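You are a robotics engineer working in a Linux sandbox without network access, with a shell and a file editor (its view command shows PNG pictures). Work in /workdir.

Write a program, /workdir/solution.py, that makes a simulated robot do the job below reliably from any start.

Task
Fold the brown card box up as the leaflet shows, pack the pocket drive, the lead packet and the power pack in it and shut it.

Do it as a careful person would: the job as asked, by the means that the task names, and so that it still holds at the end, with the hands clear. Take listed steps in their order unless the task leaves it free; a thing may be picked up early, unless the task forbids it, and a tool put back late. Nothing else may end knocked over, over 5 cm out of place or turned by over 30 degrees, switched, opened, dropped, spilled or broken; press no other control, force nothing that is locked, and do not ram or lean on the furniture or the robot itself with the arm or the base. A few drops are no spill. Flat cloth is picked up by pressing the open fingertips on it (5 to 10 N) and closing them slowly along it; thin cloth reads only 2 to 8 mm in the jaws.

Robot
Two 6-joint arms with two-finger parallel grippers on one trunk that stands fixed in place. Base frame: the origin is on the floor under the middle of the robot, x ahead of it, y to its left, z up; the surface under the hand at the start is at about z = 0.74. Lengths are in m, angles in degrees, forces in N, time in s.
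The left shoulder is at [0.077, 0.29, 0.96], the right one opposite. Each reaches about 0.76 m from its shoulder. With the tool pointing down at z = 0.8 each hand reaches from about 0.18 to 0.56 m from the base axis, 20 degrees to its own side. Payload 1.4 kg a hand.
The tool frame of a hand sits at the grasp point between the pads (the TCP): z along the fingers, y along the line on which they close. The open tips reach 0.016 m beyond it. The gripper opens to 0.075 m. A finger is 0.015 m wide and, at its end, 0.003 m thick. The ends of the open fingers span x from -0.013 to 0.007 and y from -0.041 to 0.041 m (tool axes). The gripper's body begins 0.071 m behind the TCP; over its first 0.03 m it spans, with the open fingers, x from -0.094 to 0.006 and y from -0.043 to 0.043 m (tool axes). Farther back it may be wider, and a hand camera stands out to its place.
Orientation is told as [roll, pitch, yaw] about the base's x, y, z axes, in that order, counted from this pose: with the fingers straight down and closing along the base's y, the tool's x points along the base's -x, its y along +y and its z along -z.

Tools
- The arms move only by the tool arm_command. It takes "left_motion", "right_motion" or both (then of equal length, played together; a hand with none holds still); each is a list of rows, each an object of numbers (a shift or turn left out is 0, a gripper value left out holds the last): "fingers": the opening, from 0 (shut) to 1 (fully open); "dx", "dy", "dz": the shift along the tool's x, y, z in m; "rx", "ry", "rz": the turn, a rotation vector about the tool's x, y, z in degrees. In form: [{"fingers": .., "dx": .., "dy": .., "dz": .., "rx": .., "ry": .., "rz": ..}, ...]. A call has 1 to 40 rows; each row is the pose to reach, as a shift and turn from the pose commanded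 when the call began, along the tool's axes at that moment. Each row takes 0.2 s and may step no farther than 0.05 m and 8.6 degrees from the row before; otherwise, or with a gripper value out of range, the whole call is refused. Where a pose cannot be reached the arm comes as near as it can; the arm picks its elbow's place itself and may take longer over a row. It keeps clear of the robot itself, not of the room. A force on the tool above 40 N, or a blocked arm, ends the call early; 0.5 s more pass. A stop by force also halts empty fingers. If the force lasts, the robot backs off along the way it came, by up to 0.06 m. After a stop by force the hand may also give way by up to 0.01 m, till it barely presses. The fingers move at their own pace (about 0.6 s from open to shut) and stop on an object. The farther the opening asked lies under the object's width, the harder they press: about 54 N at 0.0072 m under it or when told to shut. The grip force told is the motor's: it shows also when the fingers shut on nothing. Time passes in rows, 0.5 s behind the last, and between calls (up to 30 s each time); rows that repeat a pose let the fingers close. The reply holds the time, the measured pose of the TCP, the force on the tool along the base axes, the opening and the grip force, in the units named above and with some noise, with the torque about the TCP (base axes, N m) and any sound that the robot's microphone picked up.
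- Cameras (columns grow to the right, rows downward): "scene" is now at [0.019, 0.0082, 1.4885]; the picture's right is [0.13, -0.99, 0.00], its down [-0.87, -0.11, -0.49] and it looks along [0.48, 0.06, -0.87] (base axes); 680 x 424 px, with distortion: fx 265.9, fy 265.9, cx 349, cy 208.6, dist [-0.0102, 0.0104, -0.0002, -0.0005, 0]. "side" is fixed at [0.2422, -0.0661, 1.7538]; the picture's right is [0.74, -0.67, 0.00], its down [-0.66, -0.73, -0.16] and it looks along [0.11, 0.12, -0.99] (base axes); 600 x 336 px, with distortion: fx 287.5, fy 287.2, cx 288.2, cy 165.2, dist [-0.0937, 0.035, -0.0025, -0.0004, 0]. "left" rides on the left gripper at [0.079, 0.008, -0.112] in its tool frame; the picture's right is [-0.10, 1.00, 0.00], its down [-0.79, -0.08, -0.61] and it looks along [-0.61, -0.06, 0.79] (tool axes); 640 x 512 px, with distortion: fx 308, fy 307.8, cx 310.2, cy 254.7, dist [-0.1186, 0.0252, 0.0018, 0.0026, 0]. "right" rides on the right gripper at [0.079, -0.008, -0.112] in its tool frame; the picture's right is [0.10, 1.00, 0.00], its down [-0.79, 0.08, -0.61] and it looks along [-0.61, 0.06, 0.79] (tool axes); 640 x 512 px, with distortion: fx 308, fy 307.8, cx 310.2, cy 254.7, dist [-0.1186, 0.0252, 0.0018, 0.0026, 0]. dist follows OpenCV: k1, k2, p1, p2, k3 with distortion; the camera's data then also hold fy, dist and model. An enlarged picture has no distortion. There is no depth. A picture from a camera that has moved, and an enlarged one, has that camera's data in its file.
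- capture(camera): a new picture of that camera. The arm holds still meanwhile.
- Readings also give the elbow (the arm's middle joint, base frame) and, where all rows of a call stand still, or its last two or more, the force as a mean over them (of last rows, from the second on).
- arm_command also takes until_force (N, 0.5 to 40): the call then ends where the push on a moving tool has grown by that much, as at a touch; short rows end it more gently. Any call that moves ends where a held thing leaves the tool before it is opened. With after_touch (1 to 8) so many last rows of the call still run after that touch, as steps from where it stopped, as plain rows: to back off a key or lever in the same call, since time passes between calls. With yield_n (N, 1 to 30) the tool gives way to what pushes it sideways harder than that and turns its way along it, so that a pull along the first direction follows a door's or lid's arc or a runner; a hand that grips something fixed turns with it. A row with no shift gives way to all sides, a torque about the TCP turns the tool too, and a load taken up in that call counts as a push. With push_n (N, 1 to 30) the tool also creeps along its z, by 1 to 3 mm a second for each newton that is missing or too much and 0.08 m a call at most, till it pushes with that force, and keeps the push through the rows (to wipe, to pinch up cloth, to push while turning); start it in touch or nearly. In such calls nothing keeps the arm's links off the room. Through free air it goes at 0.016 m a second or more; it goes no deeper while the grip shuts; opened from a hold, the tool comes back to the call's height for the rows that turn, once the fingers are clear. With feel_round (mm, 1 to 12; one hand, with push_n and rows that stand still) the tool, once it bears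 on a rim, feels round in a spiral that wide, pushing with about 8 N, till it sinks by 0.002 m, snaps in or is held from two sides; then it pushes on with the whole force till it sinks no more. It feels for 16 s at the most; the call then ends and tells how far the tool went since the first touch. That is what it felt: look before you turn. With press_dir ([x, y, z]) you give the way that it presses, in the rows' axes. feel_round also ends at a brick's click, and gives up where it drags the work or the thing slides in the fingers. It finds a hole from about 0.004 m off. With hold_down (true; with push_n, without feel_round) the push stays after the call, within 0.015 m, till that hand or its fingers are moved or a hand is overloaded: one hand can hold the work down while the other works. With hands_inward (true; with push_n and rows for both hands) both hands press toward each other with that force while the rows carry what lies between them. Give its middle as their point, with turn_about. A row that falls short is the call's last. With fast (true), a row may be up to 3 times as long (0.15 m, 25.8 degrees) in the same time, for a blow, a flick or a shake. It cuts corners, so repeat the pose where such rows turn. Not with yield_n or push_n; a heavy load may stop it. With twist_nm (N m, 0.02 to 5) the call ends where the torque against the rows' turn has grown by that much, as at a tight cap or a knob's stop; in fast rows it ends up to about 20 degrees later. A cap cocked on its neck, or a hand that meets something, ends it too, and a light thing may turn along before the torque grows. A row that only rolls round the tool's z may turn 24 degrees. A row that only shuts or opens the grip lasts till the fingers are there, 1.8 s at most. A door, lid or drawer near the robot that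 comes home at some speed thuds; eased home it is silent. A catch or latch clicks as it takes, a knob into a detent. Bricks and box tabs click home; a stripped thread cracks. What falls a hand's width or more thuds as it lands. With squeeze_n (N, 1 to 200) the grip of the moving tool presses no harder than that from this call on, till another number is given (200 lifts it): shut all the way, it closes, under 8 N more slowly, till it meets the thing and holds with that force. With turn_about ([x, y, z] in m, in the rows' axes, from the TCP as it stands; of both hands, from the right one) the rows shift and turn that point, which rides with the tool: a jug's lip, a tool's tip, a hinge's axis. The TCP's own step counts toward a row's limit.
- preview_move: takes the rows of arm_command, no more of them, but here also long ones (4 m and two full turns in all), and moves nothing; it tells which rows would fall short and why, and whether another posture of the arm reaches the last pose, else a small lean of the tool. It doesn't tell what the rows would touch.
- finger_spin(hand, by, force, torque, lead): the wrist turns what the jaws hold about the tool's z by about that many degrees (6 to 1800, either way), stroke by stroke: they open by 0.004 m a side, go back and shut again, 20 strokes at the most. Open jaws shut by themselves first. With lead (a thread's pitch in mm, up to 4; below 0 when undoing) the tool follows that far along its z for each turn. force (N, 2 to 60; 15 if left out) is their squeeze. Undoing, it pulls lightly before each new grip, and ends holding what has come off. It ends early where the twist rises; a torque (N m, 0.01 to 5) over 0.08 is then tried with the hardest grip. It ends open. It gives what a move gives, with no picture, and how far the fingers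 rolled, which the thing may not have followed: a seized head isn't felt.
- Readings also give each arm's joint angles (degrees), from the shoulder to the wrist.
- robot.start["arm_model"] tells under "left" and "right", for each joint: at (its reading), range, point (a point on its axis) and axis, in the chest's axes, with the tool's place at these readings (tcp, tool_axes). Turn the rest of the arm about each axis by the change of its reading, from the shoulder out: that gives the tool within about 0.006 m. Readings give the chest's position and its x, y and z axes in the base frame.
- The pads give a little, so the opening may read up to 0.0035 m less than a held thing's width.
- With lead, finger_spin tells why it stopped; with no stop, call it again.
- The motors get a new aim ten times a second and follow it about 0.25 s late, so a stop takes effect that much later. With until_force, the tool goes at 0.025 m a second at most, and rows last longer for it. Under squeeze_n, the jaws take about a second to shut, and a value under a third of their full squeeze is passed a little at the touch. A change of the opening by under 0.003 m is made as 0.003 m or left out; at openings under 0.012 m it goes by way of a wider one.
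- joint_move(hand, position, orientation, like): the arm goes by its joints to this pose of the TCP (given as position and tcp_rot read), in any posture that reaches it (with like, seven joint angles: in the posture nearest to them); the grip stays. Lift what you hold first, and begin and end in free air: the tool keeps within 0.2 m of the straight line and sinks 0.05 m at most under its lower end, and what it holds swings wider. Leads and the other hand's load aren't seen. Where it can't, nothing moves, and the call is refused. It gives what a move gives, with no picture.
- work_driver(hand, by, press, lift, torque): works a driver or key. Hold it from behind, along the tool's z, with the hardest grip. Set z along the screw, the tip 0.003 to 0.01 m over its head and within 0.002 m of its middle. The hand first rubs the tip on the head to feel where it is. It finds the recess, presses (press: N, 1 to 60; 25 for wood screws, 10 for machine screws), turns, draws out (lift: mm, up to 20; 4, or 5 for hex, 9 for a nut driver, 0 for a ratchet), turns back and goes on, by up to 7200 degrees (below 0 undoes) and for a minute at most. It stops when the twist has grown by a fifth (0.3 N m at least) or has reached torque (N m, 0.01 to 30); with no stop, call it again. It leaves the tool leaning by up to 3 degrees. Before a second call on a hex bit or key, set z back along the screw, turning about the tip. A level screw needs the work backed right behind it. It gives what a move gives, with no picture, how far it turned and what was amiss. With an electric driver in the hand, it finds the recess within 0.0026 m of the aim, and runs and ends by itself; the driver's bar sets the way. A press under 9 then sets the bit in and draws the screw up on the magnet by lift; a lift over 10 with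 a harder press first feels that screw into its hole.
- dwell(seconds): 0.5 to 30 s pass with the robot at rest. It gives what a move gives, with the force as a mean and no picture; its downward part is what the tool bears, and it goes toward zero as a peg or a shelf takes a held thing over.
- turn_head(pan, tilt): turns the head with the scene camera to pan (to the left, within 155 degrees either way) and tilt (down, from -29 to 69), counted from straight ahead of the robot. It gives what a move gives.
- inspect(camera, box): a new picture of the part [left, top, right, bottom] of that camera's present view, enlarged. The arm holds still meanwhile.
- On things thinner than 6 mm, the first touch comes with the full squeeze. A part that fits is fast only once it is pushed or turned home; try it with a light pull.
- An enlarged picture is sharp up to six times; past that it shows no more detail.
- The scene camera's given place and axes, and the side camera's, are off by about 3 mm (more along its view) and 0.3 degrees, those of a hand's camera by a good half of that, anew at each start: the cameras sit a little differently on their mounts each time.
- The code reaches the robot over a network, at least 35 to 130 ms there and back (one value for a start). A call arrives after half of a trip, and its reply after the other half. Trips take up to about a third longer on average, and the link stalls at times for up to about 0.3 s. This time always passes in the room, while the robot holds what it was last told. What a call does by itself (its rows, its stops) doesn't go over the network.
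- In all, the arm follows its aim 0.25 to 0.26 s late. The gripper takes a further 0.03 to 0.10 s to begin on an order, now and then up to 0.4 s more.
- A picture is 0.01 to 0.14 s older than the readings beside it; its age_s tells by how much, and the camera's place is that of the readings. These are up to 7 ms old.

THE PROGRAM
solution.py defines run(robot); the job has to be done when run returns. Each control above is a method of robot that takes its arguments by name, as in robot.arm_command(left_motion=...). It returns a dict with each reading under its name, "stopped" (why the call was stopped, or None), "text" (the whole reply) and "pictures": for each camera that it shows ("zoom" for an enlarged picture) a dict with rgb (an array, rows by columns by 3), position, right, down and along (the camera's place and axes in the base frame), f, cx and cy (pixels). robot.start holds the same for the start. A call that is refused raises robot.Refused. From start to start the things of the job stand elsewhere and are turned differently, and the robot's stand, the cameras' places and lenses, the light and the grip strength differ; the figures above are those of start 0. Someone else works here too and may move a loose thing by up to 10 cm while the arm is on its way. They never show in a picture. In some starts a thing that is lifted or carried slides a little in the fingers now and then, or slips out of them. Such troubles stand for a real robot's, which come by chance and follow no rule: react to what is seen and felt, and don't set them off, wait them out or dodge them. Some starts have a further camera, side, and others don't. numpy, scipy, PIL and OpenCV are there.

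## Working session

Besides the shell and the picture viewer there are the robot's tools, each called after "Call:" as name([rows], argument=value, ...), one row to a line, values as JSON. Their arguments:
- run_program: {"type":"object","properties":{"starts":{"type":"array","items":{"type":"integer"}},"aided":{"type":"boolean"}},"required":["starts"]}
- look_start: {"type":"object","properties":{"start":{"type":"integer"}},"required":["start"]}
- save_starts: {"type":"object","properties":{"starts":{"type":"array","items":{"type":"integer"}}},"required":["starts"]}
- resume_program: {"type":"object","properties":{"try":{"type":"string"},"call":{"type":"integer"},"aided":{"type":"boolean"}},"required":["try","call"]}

Start 0 reads:
t: 0.0
left_position: [0.3059, 0.1329, 0.9517]
left_tcp_rot: [0.4, 0.2, -0.2]
left_contact_force: [0.5, 0.5, 0.4]
left_torque: [0.01, 0.0, -0.01]
left_width: 0.075
left_gripper_force: 0.0
left_joint angles: [30.1, 14.3, 0.0, 94.9, 71.2, 90.2, 29.9]
left_elbow: [0.1341, 0.257, 1.2158]
right_position: [0.3396, -0.2014, 0.9515]
right_tcp_rot: [0.3, -0.1, 0.1]
right_contact_force: [-0.5, -1.0, 0.2]
right_torque: [-0.01, 0.01, 0.0]
right_width: 0.075
right_gripper_force: 0.2
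right_joint angles: [16.8, 14.6, 0.0, 94.5, 70.7, 89.7, 16.7]
right_elbow: [0.1429, -0.2748, 1.2149]
chest position: [-0.0002, -0.0, 0.9599]
chest axes: [[1.0, -0.0004, 0.0], [0.0004, 1.0, 0.0], [0.0, 0.0, 1.0]]
head pan, tilt: [7.2, 61.0]
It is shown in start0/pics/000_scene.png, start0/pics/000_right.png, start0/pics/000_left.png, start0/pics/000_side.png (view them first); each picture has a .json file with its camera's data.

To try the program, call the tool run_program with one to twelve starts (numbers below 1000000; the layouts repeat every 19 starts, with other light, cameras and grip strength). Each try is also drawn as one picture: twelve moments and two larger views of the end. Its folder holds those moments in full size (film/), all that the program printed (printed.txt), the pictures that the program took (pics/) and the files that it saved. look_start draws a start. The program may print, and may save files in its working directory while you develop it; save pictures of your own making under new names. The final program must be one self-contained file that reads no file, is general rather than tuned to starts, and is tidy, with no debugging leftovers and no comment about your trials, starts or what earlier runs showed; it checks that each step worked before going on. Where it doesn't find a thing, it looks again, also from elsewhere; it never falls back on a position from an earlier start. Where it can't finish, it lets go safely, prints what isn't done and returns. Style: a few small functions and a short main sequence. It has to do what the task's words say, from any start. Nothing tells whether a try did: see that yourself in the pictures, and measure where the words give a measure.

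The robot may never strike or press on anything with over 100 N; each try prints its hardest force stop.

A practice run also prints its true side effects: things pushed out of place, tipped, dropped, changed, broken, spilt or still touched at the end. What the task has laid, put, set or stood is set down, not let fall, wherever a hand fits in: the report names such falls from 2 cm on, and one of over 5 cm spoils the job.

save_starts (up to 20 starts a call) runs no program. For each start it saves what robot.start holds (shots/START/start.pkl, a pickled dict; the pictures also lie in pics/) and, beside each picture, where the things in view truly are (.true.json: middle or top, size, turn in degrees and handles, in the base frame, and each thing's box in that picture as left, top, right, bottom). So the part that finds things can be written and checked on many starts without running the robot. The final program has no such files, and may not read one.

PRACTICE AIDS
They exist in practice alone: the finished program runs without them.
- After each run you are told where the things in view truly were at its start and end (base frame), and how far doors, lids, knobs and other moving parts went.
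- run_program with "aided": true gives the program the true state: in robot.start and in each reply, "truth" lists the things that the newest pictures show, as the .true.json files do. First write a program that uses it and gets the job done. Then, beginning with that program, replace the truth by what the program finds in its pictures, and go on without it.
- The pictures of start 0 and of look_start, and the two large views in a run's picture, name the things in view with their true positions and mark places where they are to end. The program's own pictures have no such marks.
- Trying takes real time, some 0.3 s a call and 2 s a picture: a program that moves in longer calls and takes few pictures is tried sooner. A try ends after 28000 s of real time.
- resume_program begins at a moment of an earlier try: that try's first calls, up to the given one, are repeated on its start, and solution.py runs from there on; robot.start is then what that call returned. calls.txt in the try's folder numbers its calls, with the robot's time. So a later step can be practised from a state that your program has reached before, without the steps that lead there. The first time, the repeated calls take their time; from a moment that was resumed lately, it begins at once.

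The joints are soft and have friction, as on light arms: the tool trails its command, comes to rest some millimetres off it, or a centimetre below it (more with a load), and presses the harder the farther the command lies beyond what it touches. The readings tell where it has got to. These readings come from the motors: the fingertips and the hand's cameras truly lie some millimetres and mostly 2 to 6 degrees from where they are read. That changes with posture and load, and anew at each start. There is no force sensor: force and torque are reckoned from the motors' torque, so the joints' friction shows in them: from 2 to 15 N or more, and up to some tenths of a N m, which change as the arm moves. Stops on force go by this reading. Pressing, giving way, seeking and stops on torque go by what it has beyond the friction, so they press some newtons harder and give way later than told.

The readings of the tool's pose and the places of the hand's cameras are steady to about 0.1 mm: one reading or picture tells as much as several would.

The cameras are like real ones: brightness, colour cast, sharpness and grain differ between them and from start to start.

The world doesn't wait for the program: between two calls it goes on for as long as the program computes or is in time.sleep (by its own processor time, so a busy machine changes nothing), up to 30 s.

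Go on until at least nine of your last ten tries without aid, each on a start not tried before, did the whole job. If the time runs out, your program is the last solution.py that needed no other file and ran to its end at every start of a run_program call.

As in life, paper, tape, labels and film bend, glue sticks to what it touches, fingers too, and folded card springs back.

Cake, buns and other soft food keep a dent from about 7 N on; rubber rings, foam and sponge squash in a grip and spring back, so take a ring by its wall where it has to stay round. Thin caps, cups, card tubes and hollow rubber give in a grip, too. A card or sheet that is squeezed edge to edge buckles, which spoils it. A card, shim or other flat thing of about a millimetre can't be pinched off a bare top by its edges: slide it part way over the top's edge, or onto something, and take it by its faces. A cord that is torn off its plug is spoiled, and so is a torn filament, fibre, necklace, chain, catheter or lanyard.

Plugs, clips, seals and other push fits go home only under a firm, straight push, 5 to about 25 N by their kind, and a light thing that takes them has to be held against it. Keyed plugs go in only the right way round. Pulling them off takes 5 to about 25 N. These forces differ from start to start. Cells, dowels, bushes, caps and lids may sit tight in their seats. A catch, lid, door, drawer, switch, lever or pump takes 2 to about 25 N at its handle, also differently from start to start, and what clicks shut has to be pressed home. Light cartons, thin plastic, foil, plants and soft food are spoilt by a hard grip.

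```bash
cd /workdir; ls -laR . | head -50; cat start0/pics/*.json; nproc; free -g; python3 -c "import numpy, scipy, cv2, PIL; print(numpy.__version__, scipy.__version__, cv2.__version__, PIL.__version__)"; python3 --version; pip list 2>/dev/null
```

```text
.:
total 16
drwxr-xr-x  4 agent agent 4096 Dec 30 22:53 .
drwxr-xr-x 22 root  root  4096 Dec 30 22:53 ..
drwxr-xr-x  2 agent agent 4096 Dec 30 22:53 pics
drwxr-xr-x  3 agent agent 4096 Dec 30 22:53 start0

./pics:
total 8
drwxr-xr-x 2 agent agent 4096 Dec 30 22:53 .
drwxr-xr-x 4 agent agent 4096 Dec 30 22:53 ..

./start0:
total 12
drwxr-xr-x 3 agent agent 4096 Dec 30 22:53 .
drwxr-xr-x 4 agent agent 4096 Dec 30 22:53 ..
drwxr-xr-x 2 agent agent 4096 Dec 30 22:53 pics

./start0/pics:
total 1600
drwxr-xr-x 2 agent agent   4096 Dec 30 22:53 .
drwxr-xr-x 3 agent agent   4096 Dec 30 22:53 ..
-rw-r--r-- 1 agent agent    276 Jan  1  1970 000_left.json
-rw-r--r-- 1 agent agent 432066 Jan  1  1970 000_left.png
-rw-r--r-- 1 agent agent    275 Jan  1  1970 000_right.json
-rw-r--r-- 1 agent agent 438149 Jan  1  1970 000_right.png
-rw-r--r-- 1 agent agent    277 Jan  1  1970 000_scene.json
-rw-r--r-- 1 agent agent 385462 Jan  1  1970 000_scene.png
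-rw-r--r-- 1 agent agent    277 Jan  1  1970 000_side.json
-rw-r--r-- 1 agent agent 348672 Jan  1  1970 000_side.png
{"position": [0.227, 0.1402, 1.0644], "right": [0.1008, 0.9949, 0.0064], "down": [0.7892, -0.0839, 0.6083], "along": [0.6058, -0.0563, -0.7936], "f": 308.0, "cx": 310.2, "cy": 254.7, "fy": 307.8, "dist": [-0.1186, 0.0252, 0.0018, 0.0026, 0], "model": "radial", "age_s": 0.092}{"position": [0.2612, -0.2098, 1.0639], "right": [-0.0992, 0.9951, 0.0063], "down": [0.7861, 0.0745, 0.6136], "along": [0.61, 0.0658, -0.7896], "f": 308.0, "cx": 310.2, "cy": 254.7, "fy": 307.8, "dist": [-0.1186, 0.0252, 0.0018, 0.0026, 0], "model": "radial", "age_s": 0.096}{"position": [0.019, 0.0082, 1.4885], "right": [0.1252, -0.9921, 0.0], "down": [-0.8675, -0.1095, -0.4852], "along": [0.4814, 0.0607, -0.8744], "f": 265.9, "cx": 349.0, "cy": 208.6, "fy": 265.9, "dist": [-0.0102, 0.0104, -0.0002, -0.0005, 0], "model": "radial", "age_s": 0.112}{"position": [0.2422, -0.0661, 1.7538], "right": [0.741, -0.6715, 0.0], "down": [-0.6631, -0.7318, -0.1576], "along": [0.1058, 0.1168, -0.9875], "f": 287.5, "cx": 288.2, "cy": 165.2, "fy": 287.2, "dist": [-0.0937, 0.035, -0.0025, -0.0004, 0], "model": "radial", "age_s": 0.122}2
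               total        used        free      shared  buff/cache   available
Mem:               3           0           3           0           0           3
Swap:              0           0           0
2.3.5 1.16.1 4.12.0 12.3.0
Python 3.13.15
```

View /workdir/start0/pics/000_scene.png

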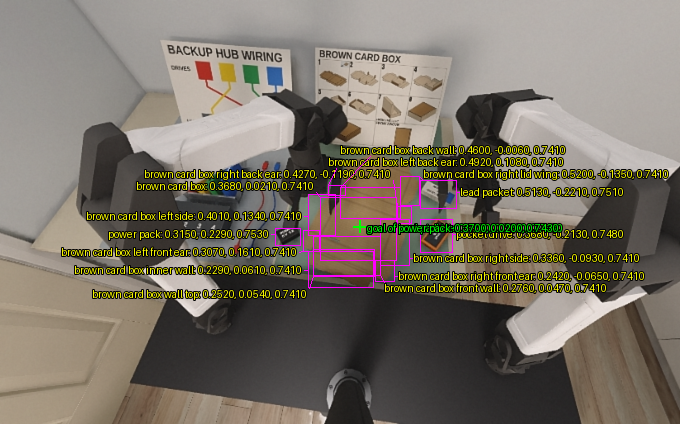

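View /workdir/start0/pics/000_right.png

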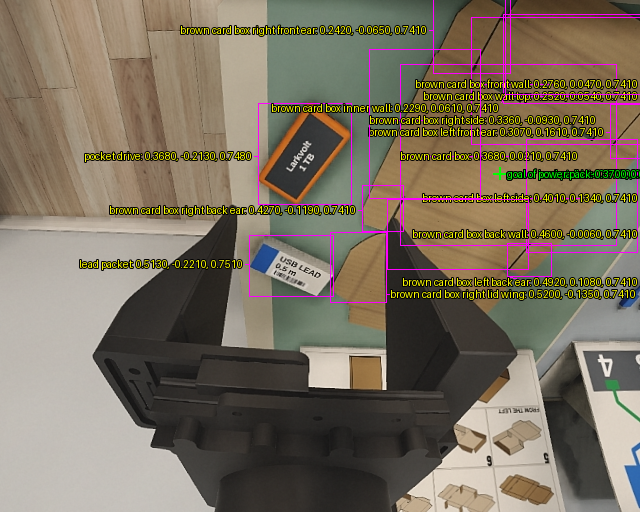

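View /workdir/start0/pics/000_left.png

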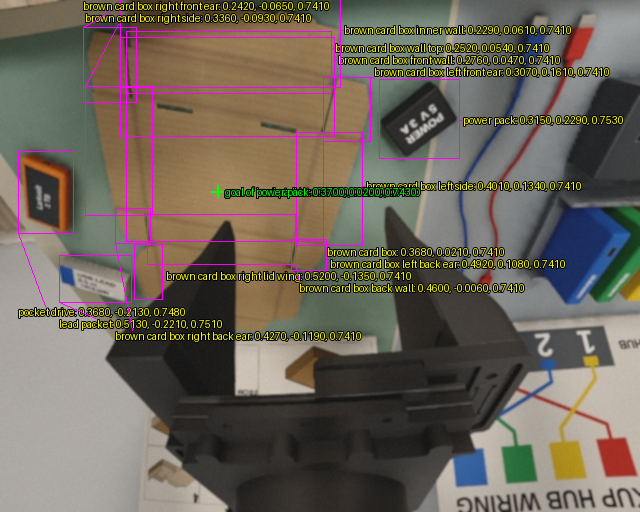

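View /workdir/start0/pics/000_side.png

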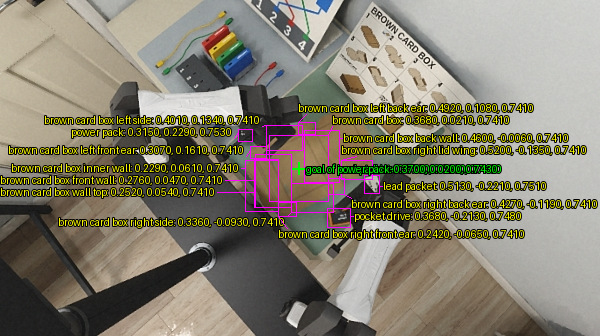

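Call:
save_starts(starts=[0,1,2,3,4,5,6,7,8,9,10,11,12,13,14,15,16,17,18])

```text
shots/0: start.pkl, pics/000_scene.true.json, pics/000_right.true.json, pics/000_left.true.json, pics/000_side.true.json
shots/1: start.pkl, pics/000_scene.true.json, pics/000_right.true.json, pics/000_left.true.json, pics/000_side.true.json
shots/2: start.pkl, pics/000_scene.true.json, pics/000_right.true.json, pics/000_left.true.json, pics/000_side.true.json
shots/3: start.pkl, pics/000_scene.true.json, pics/000_right.true.json, pics/000_left.true.json, pics/000_side.true.json
shots/4: start.pkl, pics/000_scene.true.json, pics/000_right.true.json, pics/000_left.true.json, pics/000_side.true.json
shots/5: start.pkl, pics/000_scene.true.json, pics/000_right.true.json, pics/000_left.true.json, pics/000_side.true.json
shots/6: start.pkl, pics/000_scene.true.json, pics/000_right.true.json, pics/000_left.true.json, pics/000_side.true.json
shots/7: start.pkl, pics/000_scene.true.json, pics/000_right.true.json, pics/000_left.true.json, pics/000_side.true.json
shots/8: start.pkl, pics/000_scene.true.json, pics/000_right.true.json, pics/000_left.true.json, pics/000_side.true.json
shots/9: start.pkl, pics/000_scene.true.json, pics/000_right.true.json, pics/000_left.true.json, pics/000_side.true.json
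shots/10: start.pkl, pics/000_scene.true.json, pics/000_right.true.json, pics/000_left.true.json, pics/000_side.true.json
shots/11: start.pkl, pics/000_scene.true.json, pics/000_right.true.json, pics/000_left.true.json, pics/000_side.true.json
shots/12: start.pkl, pics/000_scene.true.json, pics/000_right.true.json, pics/000_left.true.json, pics/000_side.true.json
shots/13: start.pkl, pics/000_scene.true.json, pics/000_right.true.json, pics/000_left.true.json, pics/000_side.true.json
shots/14: start.pkl, pics/000_scene.true.json, pics/000_right.true.json, pics/000_left.true.json, pics/000_side.true.json
shots/15: start.pkl, pics/000_scene.true.json, pics/000_right.true.json, pics/000_left.true.json, pics/000_side.true.json
shots/16: start.pkl, pics/000_scene.true.json, pics/000_right.true.json, pics/000_left.true.json, pics/000_side.true.json
shots/17: start.pkl, pics/000_scene.true.json, pics/000_right.true.json, pics/000_left.true.json, pics/000_side.true.json
shots/18: start.pkl, pics/000_scene.true.json, pics/000_right.true.json, pics/000_left.true.json, pics/000_side.true.json
```

```bash
cd /workdir; ls -R shots | head -30; ls pics | head -20; python3 - <<'E'
import pickle
d=pickle.load(open('shots/0/start.pkl','rb'))
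for k,v in d.items():
    if k=='pictures':
        for c,p in v.items(): print(c,{a:(b if a!='rgb' else b.shape) for a,b in p.items()})
    else: print(k,':',v)
E
```

```text
shots:
0
1
10
11
12
13
14
15
16
17
18
2
3
4
5
6
7
8
9

shots/0:
pics
start.pkl

shots/0/pics:
000_left.json
000_left.png
000_left.true.json
000_right.json
stopped : None
text : t: 0.0
left_position: [0.3059, 0.1329, 0.9517]
left_tcp_rot: [0.4, 0.2, -0.2]
left_contact_force: [0.5, 0.5, 0.4]
left_torque: [0.01, 0.0, -0.01]
left_width: 0.075
left_gripper_force: 0.0
left_joint angles: [30.1, 14.3, 0.0, 94.9, 71.2, 90.2, 29.9]
left_elbow: [0.1341, 0.257, 1.2158]
right_position: [0.3396, -0.2014, 0.9515]
right_tcp_rot: [0.3, -0.1, 0.1]
right_contact_force: [-0.5, -1.0, 0.2]
right_torque: [-0.01, 0.01, 0.0]
right_width: 0.075
right_gripper_force: 0.2
right_joint angles: [16.8, 14.6, 0.0, 94.5, 70.7, 89.7, 16.7]
right_elbow: [0.1429, -0.2748, 1.2149]
chest position: [-0.0002, -0.0, 0.9599]
chest axes: [[1.0, -0.0004, 0.0], [0.0004, 1.0, 0.0], [0.0, 0.0, 1.0]]
head pan, tilt: [7.2, 61.0]
t : 0.0
left_position : [0.3059, 0.1329, 0.9517]
left_tcp_rot : [0.4, 0.2, -0.2]
left_contact_force : [0.5, 0.5, 0.4]
left_torque : [0.01, 0.0, -0.01]
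left_width : 0.075
left_gripper_force : 0.0
left_joint angles : [30.1, 14.3, 0.0, 94.9, 71.2, 90.2, 29.9]
left_elbow : [0.1341, 0.257, 1.2158]
right_position : [0.3396, -0.2014, 0.9515]
right_tcp_rot : [0.3, -0.1, 0.1]
right_contact_force : [-0.5, -1.0, 0.2]
right_torque : [-0.01, 0.01, 0.0]
right_width : 0.075
right_gripper_force : 0.2
right_joint angles : [16.8, 14.6, 0.0, 94.5, 70.7, 89.7, 16.7]
right_elbow : [0.1429, -0.2748, 1.2149]
chest position : [-0.0002, -0.0, 0.9599]
chest axes : [[1.0, -0.0004, 0.0], [0.0004, 1.0, 0.0], [0.0, 0.0, 1.0]]
head pan, tilt : [7.2, 61.0]
scene {'position': array([0.019 , 0.0082, 1.4885]), 'right': array([ 0.1252, -0.9921,  0.    ]), 'down': array([-0.8675, -0.1095, -0.4852]), 'along': array([ 0.4814,  0.0607, -0.8744]), 'f': 265.9, 'cx': 349.0, 'cy': 208.6, 'fy': 265.9, 'dist': array([-0.0102,  0.0104, -0.0002, -0.0005,  0.    ]), 'model': 'radial', 'age_s': 0.112, 'rgb': (424, 680, 3)}
right {'position': array([ 0.2612, -0.2098,  1.0639]), 'right': array([-0.0992,  0.9951,  0.0063]), 'down': array([0.7861, 0.0745, 0.6136]), 'along': array([ 0.61  ,  0.0658, -0.7896]), 'f': 308.0, 'cx': 310.2, 'cy': 254.7, 'fy': 307.8, 'dist': array([-0.1186,  0.0252,  0.0018,  0.0026,  0.    ]), 'model': 'radial', 'age_s': 0.096, 'rgb': (512, 640, 3)}
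left {'position': array([0.227 , 0.1402, 1.0644]), 'right': array([0.1008, 0.9949, 0.0064]), 'down': array([ 0.7892, -0.0839,  0.6083]), 'along': array([ 0.6058, -0.0563, -0.7936]), 'f': 308.0, 'cx': 310.2, 'cy': 254.7, 'fy': 307.8, 'dist': array([-0.1186,  0.0252,  0.0018,  0.0026,  0.    ]), 'model': 'radial', 'age_s': 0.092, 'rgb': (512, 640, 3)}
side {'position': array([ 0.2422, -0.0661,  1.7538]), 'right': array([ 0.741 , -0.6715,  0.    ]), 'down': array([-0.6631, -0.7318, -0.1576]), 'along': array([ 0.1058,  0.1168, -0.9875]), 'f': 287.5, 'cx': 288.2, 'cy': 165.2, 'fy': 287.2, 'dist': array([-0.0937,  0.035 , -0.0025, -0.0004,  0.    ]), 'model': 'radial', 'age_s': 0.122, 'rgb': (336, 600, 3)}
arm_model : {'left': {'at': [30.06, 14.27, 0.0, 94.95, 71.17, 90.23, 29.89], 'range': [[-148.0, 173.0], [-88.0, 118.0], [0.0, 0.0], [2.0, 175.0], [-88.0, 88.0], [2.0, 178.0], [-118.0, 118.0]], 'point': [[0.06, 0.3, -0.0409], [0.0773, 0.29, 0.0], [0.0773, 0.29, 0.0], [0.1336, 0.2574, 0.2559], [0.3509, 0.1316, 0.2319], [0.3847, 0.1121, 0.1576], [0.3504, 0.1321, 0.1226]], 'axis': [[0.0, 0.0, -1.0], [0.5009, 0.8655, 0.0], [0.0, 0.0, 0.0], [0.5009, 0.8655, 0.0], [0.5009, 0.8655, 0.0], [0.8655, -0.5008, -0.0067], [0.0038, -0.0068, 1.0]], 'slides': [False, False, False, False, False, False, False], 'tcp': [0.3059, 0.1331, -0.0082], 'tool_axes': [[-1.0, 0.0029, 0.0038], [0.0029, 1.0, 0.0068], [-0.0038, 0.0068, -1.0]]}, 'right': {'at': [16.84, 14.6, 0.0, 94.51, 70.71, 89.69, 16.73], 'range': [[-148.0, 173.0], [-88.0, 118.0], [0.0, 0.0], [2.0, 175.0], [-88.0, 88.0], [2.0, 178.0], [-118.0, 118.0]], 'point': [[0.06, -0.3, -0.0409], [0.0791, -0.2942, 0.0], [0.0791, -0.2942, 0.0], [0.1428, -0.2749, 0.2555], [0.3832, -0.2021, 0.232], [0.4212, -0.1906, 0.1581], [0.3835, -0.2019, 0.1227]], 'axis':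 [[0.0, 0.0, 1.0], [-0.2898, 0.9571, 0.0], [0.0, 0.0, 0.0], [-0.2898, 0.9571, 0.0], [-0.2898, 0.9571, 0.0], [-0.9571, -0.2898, -0.0031], [0.0014, 0.0061, -1.0]], 'slides': [False, False, False, False, False, False, False], 'tcp': [0.3396, -0.2012, -0.0084], 'tool_axes': [[-1.0, -0.0021, -0.0014], [-0.0021, 1.0, 0.0061], [0.0014, 0.0061, -1.0]]}}
```

```bash
cd /workdir; cat shots/0/pics/000_scene.true.json; echo; cat shots/0/pics/000_side.true.json | head -c 1500; python3 - <<'E'
import pickle, numpy as np, cv2
ims=[]
for i in range(19):
    d=pickle.load(open(f'shots/{i}/start.pkl','rb'))
    p=d['pictures']
    print(i,list(p),[p[c]['rgb'].shape for c in p], d['left_position'], d['right_position'], d['head pan, tilt'], d['chest position'], p['scene']['position'],p['scene']['f'])
    ims.append(cv2.resize(p['scene']['rgb'],(680,424)))
ims.append(ims[0]*0)
for k in range(0,20,6):
    s=ims[k:k+6]
    while len(s)<6: s.append(ims[0]*0)
    m=np.vstack([np.hstack(s[j:j+2]) for j in (0,2,4)])
    cv2.imwrite(f'/tmp/m{k//6}.png',m[:,:,::-1])
E
```

```text
{"time_s": 0.0, "things": [{"name": "brown card box", "centre": [0.368, 0.021, 0.741], "size": [0.193, 0.148, 0.003], "yaw": -106.0, "tilt": 0, "foot_top_z": [0.74, 0.743], "box": [320, 197, 396, 260]}, {"name": "pocket drive", "centre": [0.368, -0.213, 0.748], "size": [0.098, 0.054, 0.017], "yaw": 147.0, "tilt": 0, "foot_top_z": [0.74, 0.757], "box": [420, 219, 452, 252]}, {"name": "brown card box inside", "top": [0.37, 0.02, 0.743], "size": [0.166, 0.111], "yaw": -106.0}, {"name": "lead packet", "centre": [0.513, -0.221, 0.751], "size": [0.1, 0.042, 0.022], "yaw": 63.0, "tilt": 0, "foot_top_z": [0.74, 0.762], "box": [420, 180, 456, 208]}, {"name": "power pack", "centre": [0.315, 0.229, 0.753], "size": [0.06, 0.042, 0.026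], "yaw": -51.0, "tilt": 0, "foot_top_z": [0.74, 0.766], "box": [275, 228, 300, 245]}, {"name": "brown card box left front ear", "centre": [0.307, 0.161, 0.741], "handles": [[0.284, 0.159, 0.741]], "moves": "turns", "axis": [0.28, 0.96, 0.0], "pivot": [0.333, 0.155, 0.741], "now": -0.0, "shut_open": [90.0, 0.0], "box": [303, 230, 319, 251]}, {"name": "brown card box front wall", "centre": [0.276, 0.047, 0.741], "moves": "turns", "axis": [0.28, 0.96, 0.0], "pivot": [0.297, 0.041, 0.741], "now": -0.0, "shut_open": [90.0, 0.0], "box": [313, 236, 380, 275]}, {"name": "brown card box wall top", "centre": [0.252, 0.054, 0.741], "moves": "turns", "axis": [0.28, 0.96, 0.0], "pivot": [0.256, 0.053, 0.741], "now": -0.0, "shut_open": [90.0, 0.0], "box": [313, 249, 374, 276]}, {"name": "brown card box left side", "centre": [0.401, 0.134, 0.741], "moves": "turns", "axis": [0.96, -0.28, 0.0], "pivot": [0.395, 0.114, 0.741], "now": 0.0, "shut_open": [90.0, 0.0], "box": [308, 194, 335, 235]}, {"name": "brown card box inner wall", "centre": [0.229, 0.061, 0.741], "handles": [[0.216, 0.065, 0.741]], "moves": "turns", "axis": [0.28, 0.96, 0.0], "pivot": [0.249, 0.055, 0.741], "now": 0.0, "shut_open": [90.0, 0.0], "box": [308, 251, 373, 287]}, {"name": "brown card box right side", "centre": [0.336, -0.093, 0.741], "moves": "turns", "axis": [-0.96, 0.28, 0.0], "pivot": [0.342, -0.072, 0.741], "now": 0.0, "shut_open": [90.0, 0.0], "box": [380, 219, 409, 265]}, {"name": "brown card box right back ear", "centre": [0.427, -0.119, 0.741], "handles": [[0.446, -0.12, 0.741]], "moves": "turns", "axis": [-0.28, -0.96, 0.0], "pivot": [0.403, -0.113, 0.741], "now": 0.0, "shut_open": [90.0, 0.0], "box": [397, 206, 411, 223]}, {"name": "brown card box right front ear", "centre": [0.242, -0.065, 0.741], "handles":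 [[0.223, -0.056, 0.741]], "moves": "turns", "axis": [0.28, 0.96, 0.0], "pivot": [0.268, -0.074, 0.741], "now": -0.0, "shut_open": [90.0, 0.0], "box": [375, 260, 394, 281]}, {"name": "brown card box left back ear", "centre": [0.492, 0.108, 0.741], "handles": [[0.507, 0.095, 0.741]], "moves": "turns", "axis": [-0.28, -0.96, 0.0], "pivot": [0.469, 0.115, 0.741], "now": 0.0, "shut_open": [90.0, 0.0], "box": [328, 185, 345, 195]}, {"name": "brown card box right lid wing", "centre": [0.52, -0.135, 0.741], "handles": [[0.526, -0.148, 0.741]], "moves": "turns", "axis": [-0.96, 0.28, 0.0], "pivot": [0.522, -0.119, 0.741], "now": 0.0, "shut_open": [90.0, 0.0], "box": [400, 176, 419, 205]}, {"name": "brown card box back wall", "centre": [0.46, -0.006, 0.741], "moves": "turns", "axis": [-0.28, -0.96, 0.0], "pivot": [0.44, 0.0, 0.741], "now": -0.0, "shut_open": [90.0, 0.0], "box": [340, 187, 400, 218]}]}
{"time_s": 0.0, "things": [{"name": "brown card box", "centre": [0.368, 0.021, 0.741], "size": [0.193, 0.148, 0.003], "yaw": -106.0, "tilt": 0, "foot_top_z": [0.74, 0.743], "box": [269, 135, 328, 201]}, {"name": "pocket drive", "centre": [0.368, -0.213, 0.748], "size": [0.098, 0.054, 0.017], "yaw": 147.0, "tilt": 0, "foot_top_z": [0.74, 0.757], "box": [327, 208, 350, 227]}, {"name": "brown card box inside", "top": [0.37, 0.02, 0.743], "size": [0.166, 0.111], "yaw": -106.0}, {"name": "lead packet", "centre": [0.513, -0.221, 0.751], "size": [0.1, 0.042, 0.022], "yaw": 63.0, "tilt": 0, "foot_top_z": [0.74, 0.762], "box": [364, 175, 379, 193]}, {"name": "power pack", "centre": [0.315, 0.229, 0.753], "size": [0.06, 0.042, 0.026], "yaw": -51.0, "tilt": 0, "foot_top_z": [0.74, 0.766], "box": [238, 129, 252, 141]}, {"name": "brown card box left front ear", "centre": [0.307, 0.161, 0.741], "handles":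 [[0.284, 0.159, 0.741]], "moves": "turns", "axis": [0.28, 0.96, 0.0], "pivot": [0.333, 0.155, 0.741], "now": -0.0, "shut_open": [90.0, 0.0], "box": [250, 146, 266, 158]}, {"name": "brown card box front wall", "centre": [0.276, 0.047, 0.741], "moves": "turns", "axis": [0.28, 0.96, 0.0], "pivot": [0.297, 0.041, 0.741], "now": -0.0, "shut_open": [90.0, 0.0], "box": [255, 154, 291, 207]}, {"name": "brown card box wall top", "centre": [0.252, 0.054, 0.741], "moves": "turns", "axis": [0.28, 0.96, 0.0], "pivot": [0.256, 0.053, 0.741], "now": -0.0, "shut_open": [90.0, 0.0], "box": [254, 159, 278,0 ['scene', 'right', 'left', 'side'] [(424, 680, 3), (512, 640, 3), (512, 640, 3), (336, 600, 3)] [0.3059, 0.1329, 0.9517] [0.3396, -0.2014, 0.9515] [7.2, 61.0] [-0.0002, -0.0, 0.9599] [0.019  0.0082 1.4885] 265.9
1 ['scene', 'right', 'left', 'side'] [(424, 680, 3), (512, 640, 3), (512, 640, 3), (336, 600, 3)] [0.3157, 0.1094, 0.9518] [0.3411, -0.1989, 0.9516] [-0.4, 60.7] [-0.0, -0.0001, 0.9599] [ 1.9800e-02 -5.0000e-04  1.4887e+00] 286.2
2 ['scene', 'right', 'left', 'side'] [(424, 680, 3), (512, 640, 3), (512, 640, 3), (336, 600, 3)] [0.2716, 0.0343, 0.9515] [0.3487, -0.2784, 0.9518] [-3.6, 64.6] [0.0001, 0.0, 0.9598] [ 0.0151 -0.0038  1.4844] 358.9
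3 ['scene', 'right', 'left', 'side'] [(424, 680, 3), (512, 640, 3), (512, 640, 3), (336, 600, 3)] [0.2736, 0.0037, 0.952] [0.2862, -0.2717, 0.9518] [-11.6, 57.7] [0.0002, 0.0001, 0.9601] [ 0.0219 -0.014   1.4924] 301.6
4 ['scene', 'right', 'left', 'side'] [(424, 680, 3), (512, 640, 3), (512, 640, 3), (336, 600, 3)] [0.2679, 0.0534, 0.9982] [0.3107, -0.2438, 0.9768] [4.9, 64.0] [0.0, -0.0, 0.9598] [0.0157 0.0053 1.4851] 269.1
5 ['scene', 'right', 'left', 'side'] [(424, 680, 3), (512, 640, 3), (512, 640, 3), (336, 600, 3)] [0.2605, 0.0808, 1.0023] [0.3082, -0.2466, 1.0178] [-0.9, 64.6] [0.0, 0.0001, 0.96] [ 1.5200e-02 -1.0000e-03  1.4844e+00] 268.8
6 ['scene', 'right', 'left', 'side'] [(424, 680, 3), (512, 640, 3), (512, 640, 3), (336, 600, 3)] [0.3627, 0.1574, 0.9518] [0.3522, -0.1781, 0.9517] [-0.2, 62.9] [0.0001, -0.0001, 0.9598] [ 1.7300e-02 -2.0000e-04  1.4863e+00] 309.5
7 ['scene', 'right', 'left', 'side'] [(424, 680, 3), (512, 640, 3), (512, 640, 3), (336, 600, 3)] [0.2622, 0.0763, 0.9849] [0.32, -0.2308, 1.0234] [-14.6, 59.4] [0.0001, 0.0001, 0.9599] [ 0.0191 -0.017   1.4902] 291.8
8 ['scene', 'right', 'left', 'side'] [(424, 680, 3), (512, 640, 3), (512, 640, 3), (336, 600, 3)] [0.3579, 0.1676, 0.9517] [0.3041, -0.1379, 1.018] [11.6, 67.6] [0.0, -0.0001, 0.9599] [0.0102 0.0116 1.4813] 353.2
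9 ['scene', 'right', 'left', 'side'] [(424, 680, 3), (512, 640, 3), (512, 640, 3), (336, 600, 3)] [0.3787, 0.4419, 0.9475] [0.2776, -0.1855, 1.0197] [-3.8, 64.0] [-0.0002, 0.0003, 0.96] [ 0.0158 -0.0041  1.4851] 286.0
10 ['scene', 'right', 'left', 'side'] [(424, 680, 3), (512, 640, 3), (512, 640, 3), (336, 600, 3)] [0.2688, 0.0486, 1.0051] [0.3158, -0.2369, 0.9517] [-14.3, 59.6] [-0.0001, 0.0002, 0.9599] [ 0.019  -0.0167  1.4899] 352.6
11 ['scene', 'right', 'left', 'side'] [(424, 680, 3), (512, 640, 3), (512, 640, 3), (336, 600, 3)] [0.2728, 0.0251, 0.9519] [0.2948, -0.2615, 1.0239] [-1.6, 61.9] [0.0001, 0.0, 0.9599] [ 0.0184 -0.0019  1.4874] 341.6
12 ['scene', 'right', 'left', 'side'] [(424, 680, 3), (512, 640, 3), (512, 640, 3), (336, 600, 3)] [0.2864, 0.1713, 1.0016] [0.3135, -0.115, 0.9518] [-1.4, 63.5] [0.0001, 0.0002, 0.9599] [ 0.0165 -0.0015  1.4856] 301.9
13 ['scene', 'right', 'left', 'side'] [(424, 680, 3), (512, 640, 3), (512, 640, 3), (336, 600, 3)] [0.2999, 0.1472, 0.9962] [0.3109, -0.1213, 0.9765] [4.0, 58.1] [-0.0002, 0.0, 0.9602] [0.0227 0.0048 1.4919] 351.7
14 ['scene', 'right', 'left', 'side'] [(424, 680, 3), (512, 640, 3), (512, 640, 3), (336, 600, 3)] [0.3161, 0.1109, 0.9881] [0.3346, -0.2092, 0.9518] [8.2, 63.6] [0.0, -0.0, 0.9601] [0.0158 0.0089 1.4855] 292.0
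15 ['scene', 'right', 'left', 'side'] [(424, 680, 3), (512, 640, 3), (512, 640, 3), (336, 600, 3)] [0.3397, 0.2021, 0.9516] [0.2693, -0.0506, 0.952] [3.9, 63.0] [-0.0001, -0.0, 0.9598] [0.017  0.0043 1.4862] 296.8
16 ['scene', 'right', 'left', 'side'] [(424, 680, 3), (512, 640, 3), (512, 640, 3), (336, 600, 3)] [0.3378, 0.205, 0.9515] [0.3156, -0.1129, 0.9517] [7.1, 64.2] [0.0, -0.0001, 0.96] [0.0151 0.0076 1.4848] 341.8
17 ['scene', 'right', 'left', 'side'] [(424, 680, 3), (512, 640, 3), (512, 640, 3), (336, 600, 3)] [0.2583, 0.088, 1.0211] [0.3601, -0.162, 0.9517] [6.1, 60.6] [0.0001, 0.0002, 0.96] [0.0196 0.0071 1.4889] 287.0
18 ['scene', 'right', 'left', 'side'] [(424, 680, 3), (512, 640, 3), (512, 640, 3), (336, 600, 3)] [0.2658, 0.0627, 0.9803] [0.3054, -0.2502, 0.9895] [-6.9, 61.0] [0.0001, -0.0001, 0.9598] [ 0.0191 -0.0078  1.4885] 298.6
```

View /tmp/m0.png

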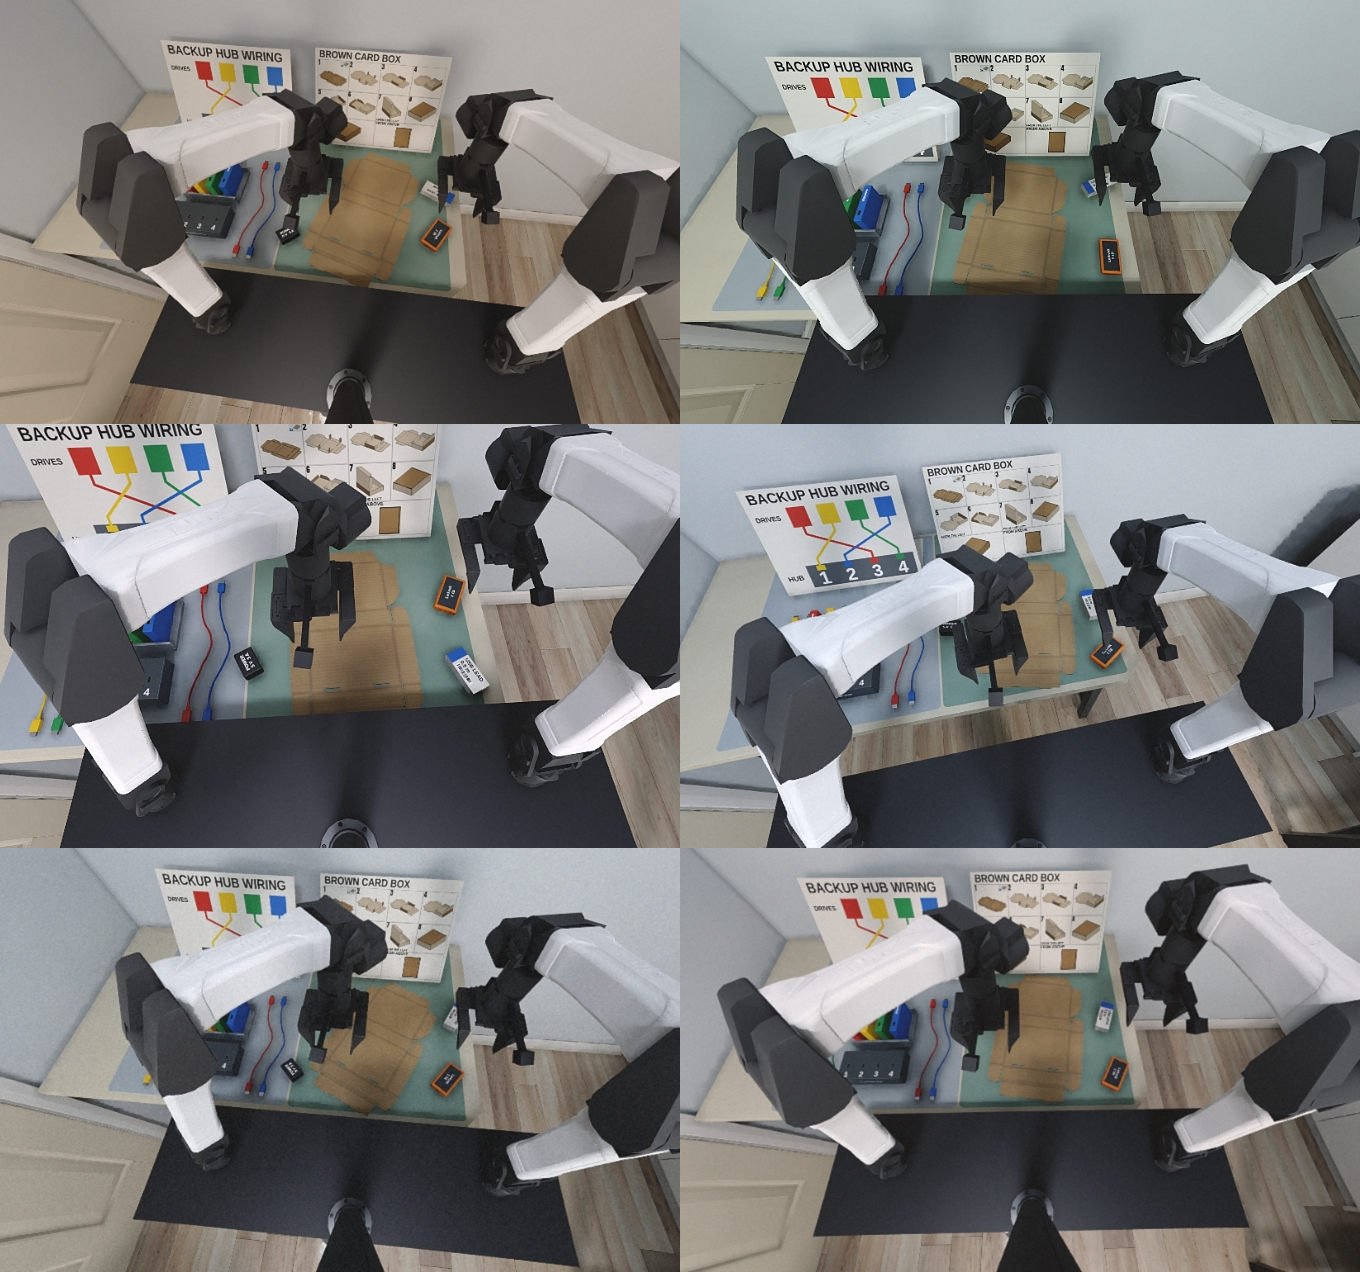

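View /tmp/m1.png

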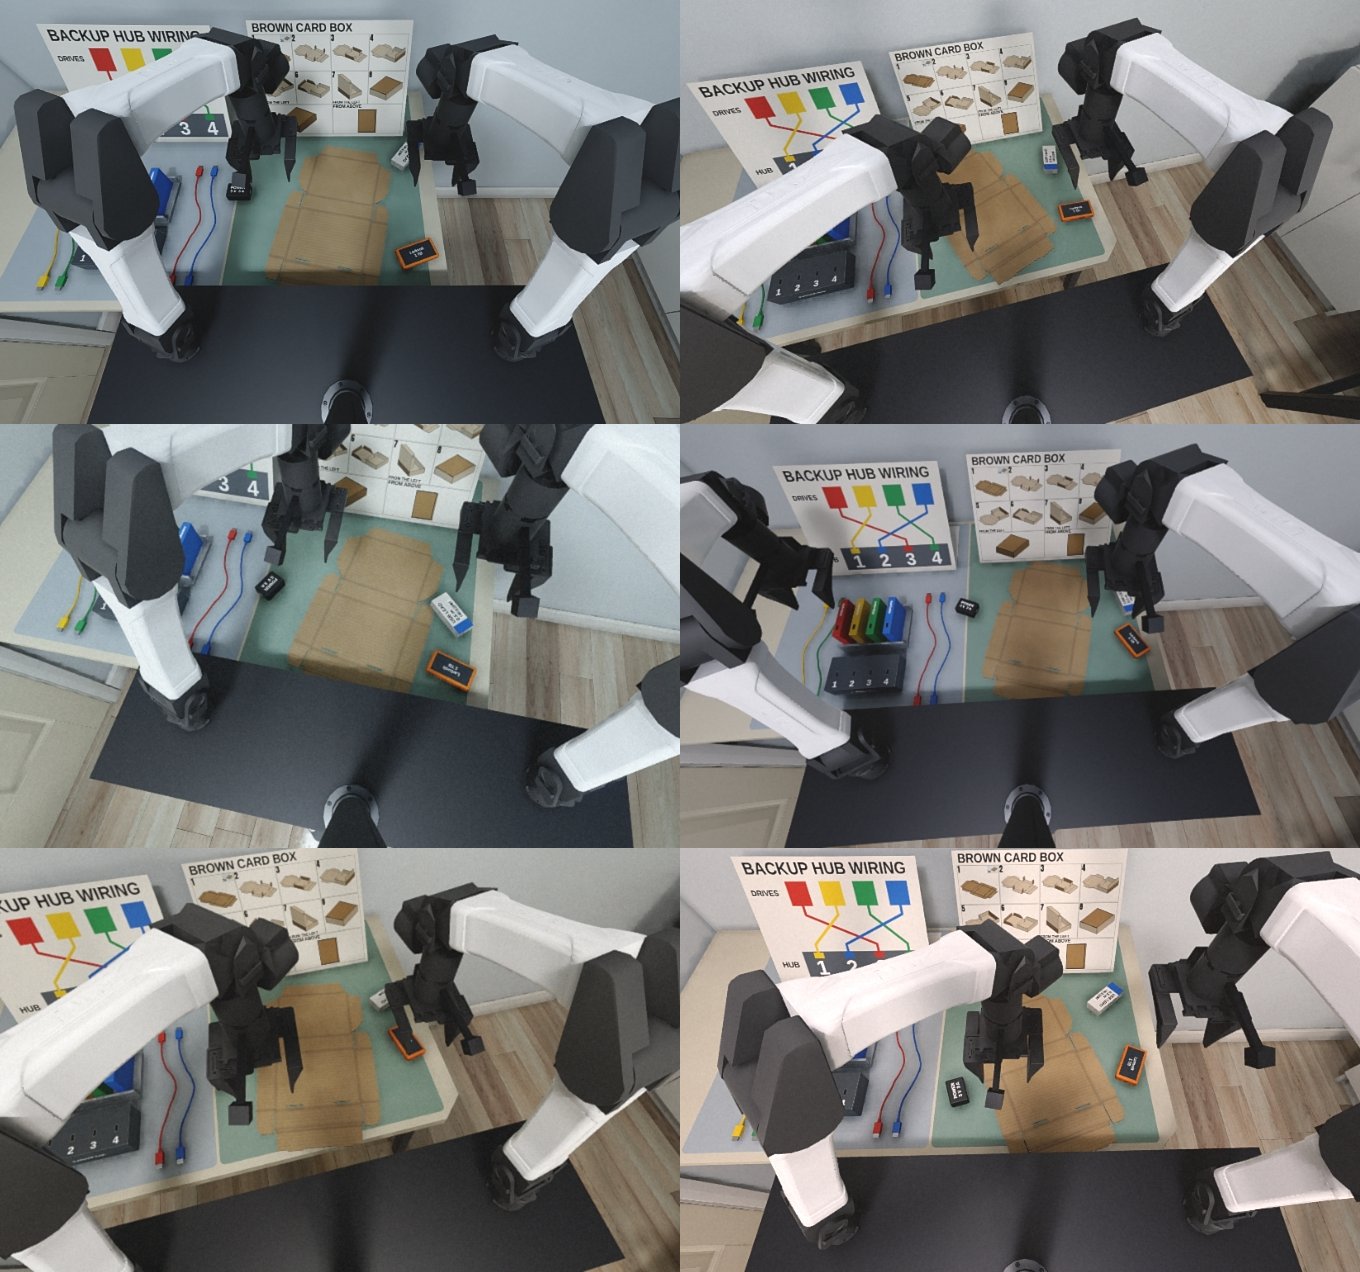

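View /tmp/m2.png

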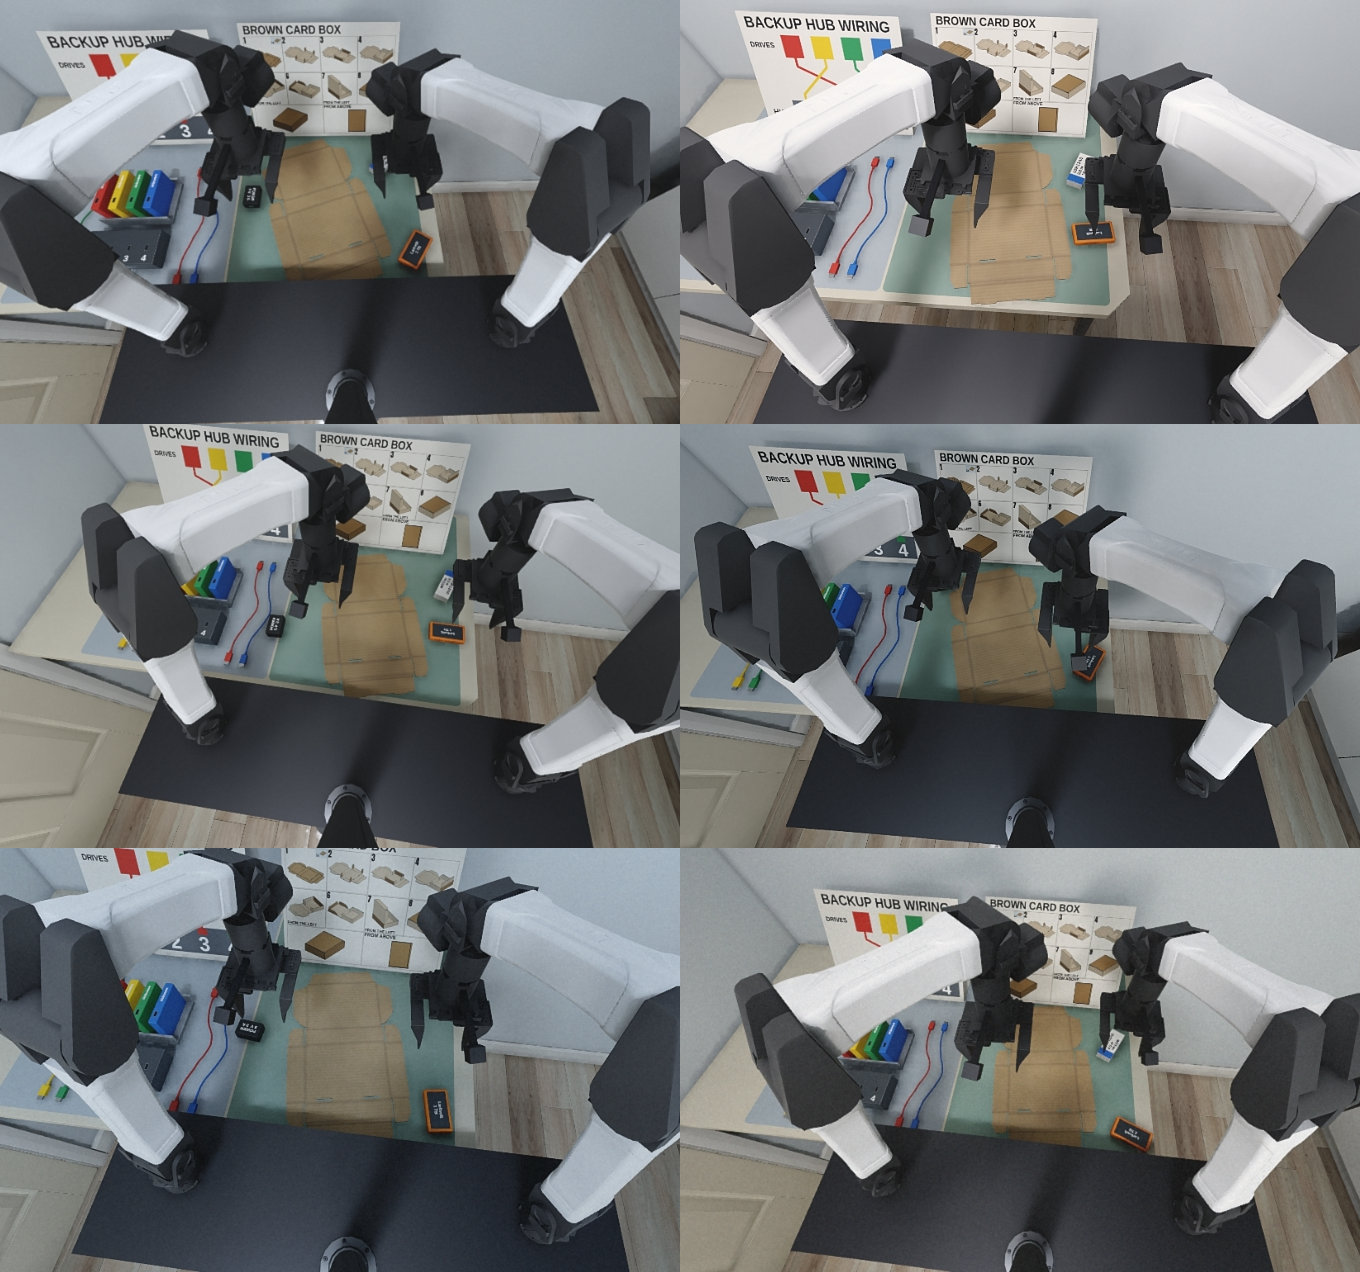

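```bash
cd /workdir; python3 - <<'E'
import json,glob
for i in range(19):
    T={}
    for f in glob.glob(f'shots/{i}/pics/*.true.json'):
        for t in json.load(open(f))['things']: T[t['name']]=t
    print(i, len(T))
    for n,t in T.items():
        if 'moves' not in t: print('   ',n,t.get('centre',t.get('top')),t['size'],t['yaw'])
    if i==0: names=set(T)
    print('   extra',set(T)-names)
E
```

```text
0 16
    brown card box [0.368, 0.021, 0.741] [0.193, 0.148, 0.003] -106.0
    pocket drive [0.368, -0.213, 0.748] [0.098, 0.054, 0.017] 147.0
    brown card box inside [0.37, 0.02, 0.743] [0.166, 0.111] -106.0
    lead packet [0.513, -0.221, 0.751] [0.1, 0.042, 0.022] 63.0
    power pack [0.315, 0.229, 0.753] [0.06, 0.042, 0.026] -51.0
   extra set()
1 16
    brown card box [0.32, 0.042, 0.741] [0.193, 0.148, 0.003] -101.0
    pocket drive [0.287, -0.222, 0.748] [0.098, 0.054, 0.017] -3.0
    brown card box inside [0.322, 0.042, 0.743] [0.166, 0.111] -101.0
    lead packet [0.518, -0.22, 0.751] [0.1, 0.042, 0.022] -65.0
    power pack [0.487, 0.214, 0.753] [0.06, 0.042, 0.026] -108.0
   extra set()
2 16
    brown card box [0.31, -0.031, 0.741] [0.193, 0.148, 0.003] -88.0
    pocket drive [0.456, -0.272, 0.748] [0.098, 0.054, 0.017] -26.0
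    brown card box inside [0.312, -0.031, 0.743] [0.166, 0.111] -88.0
    lead packet [0.261, -0.271, 0.751] [0.1, 0.042, 0.022] -156.0
    power pack [0.306, 0.197, 0.753] [0.06, 0.042, 0.026] 28.0
   extra set()
3 16
    brown card box [0.48, -0.101, 0.741] [0.193, 0.148, 0.003] -102.0
    pocket drive [0.373, -0.311, 0.748] [0.098, 0.054, 0.017] -56.0
    brown card box inside [0.481, -0.101, 0.743] [0.166, 0.111] -102.0
    lead packet [0.541, -0.316, 0.751] [0.1, 0.042, 0.022] -178.0
    power pack [0.539, 0.113, 0.753] [0.06, 0.042, 0.026] -101.0
    blue usb plug [0.35, 0.228, 0.744] [0.016, 0.009, 0.044] -90.0
    red usb plug [0.35, 0.27, 0.744] [0.016, 0.009, 0.044] -90.0Traceback (most recent call last):
  File "<stdin>", line 8, in <module>
KeyError: 'size'
```

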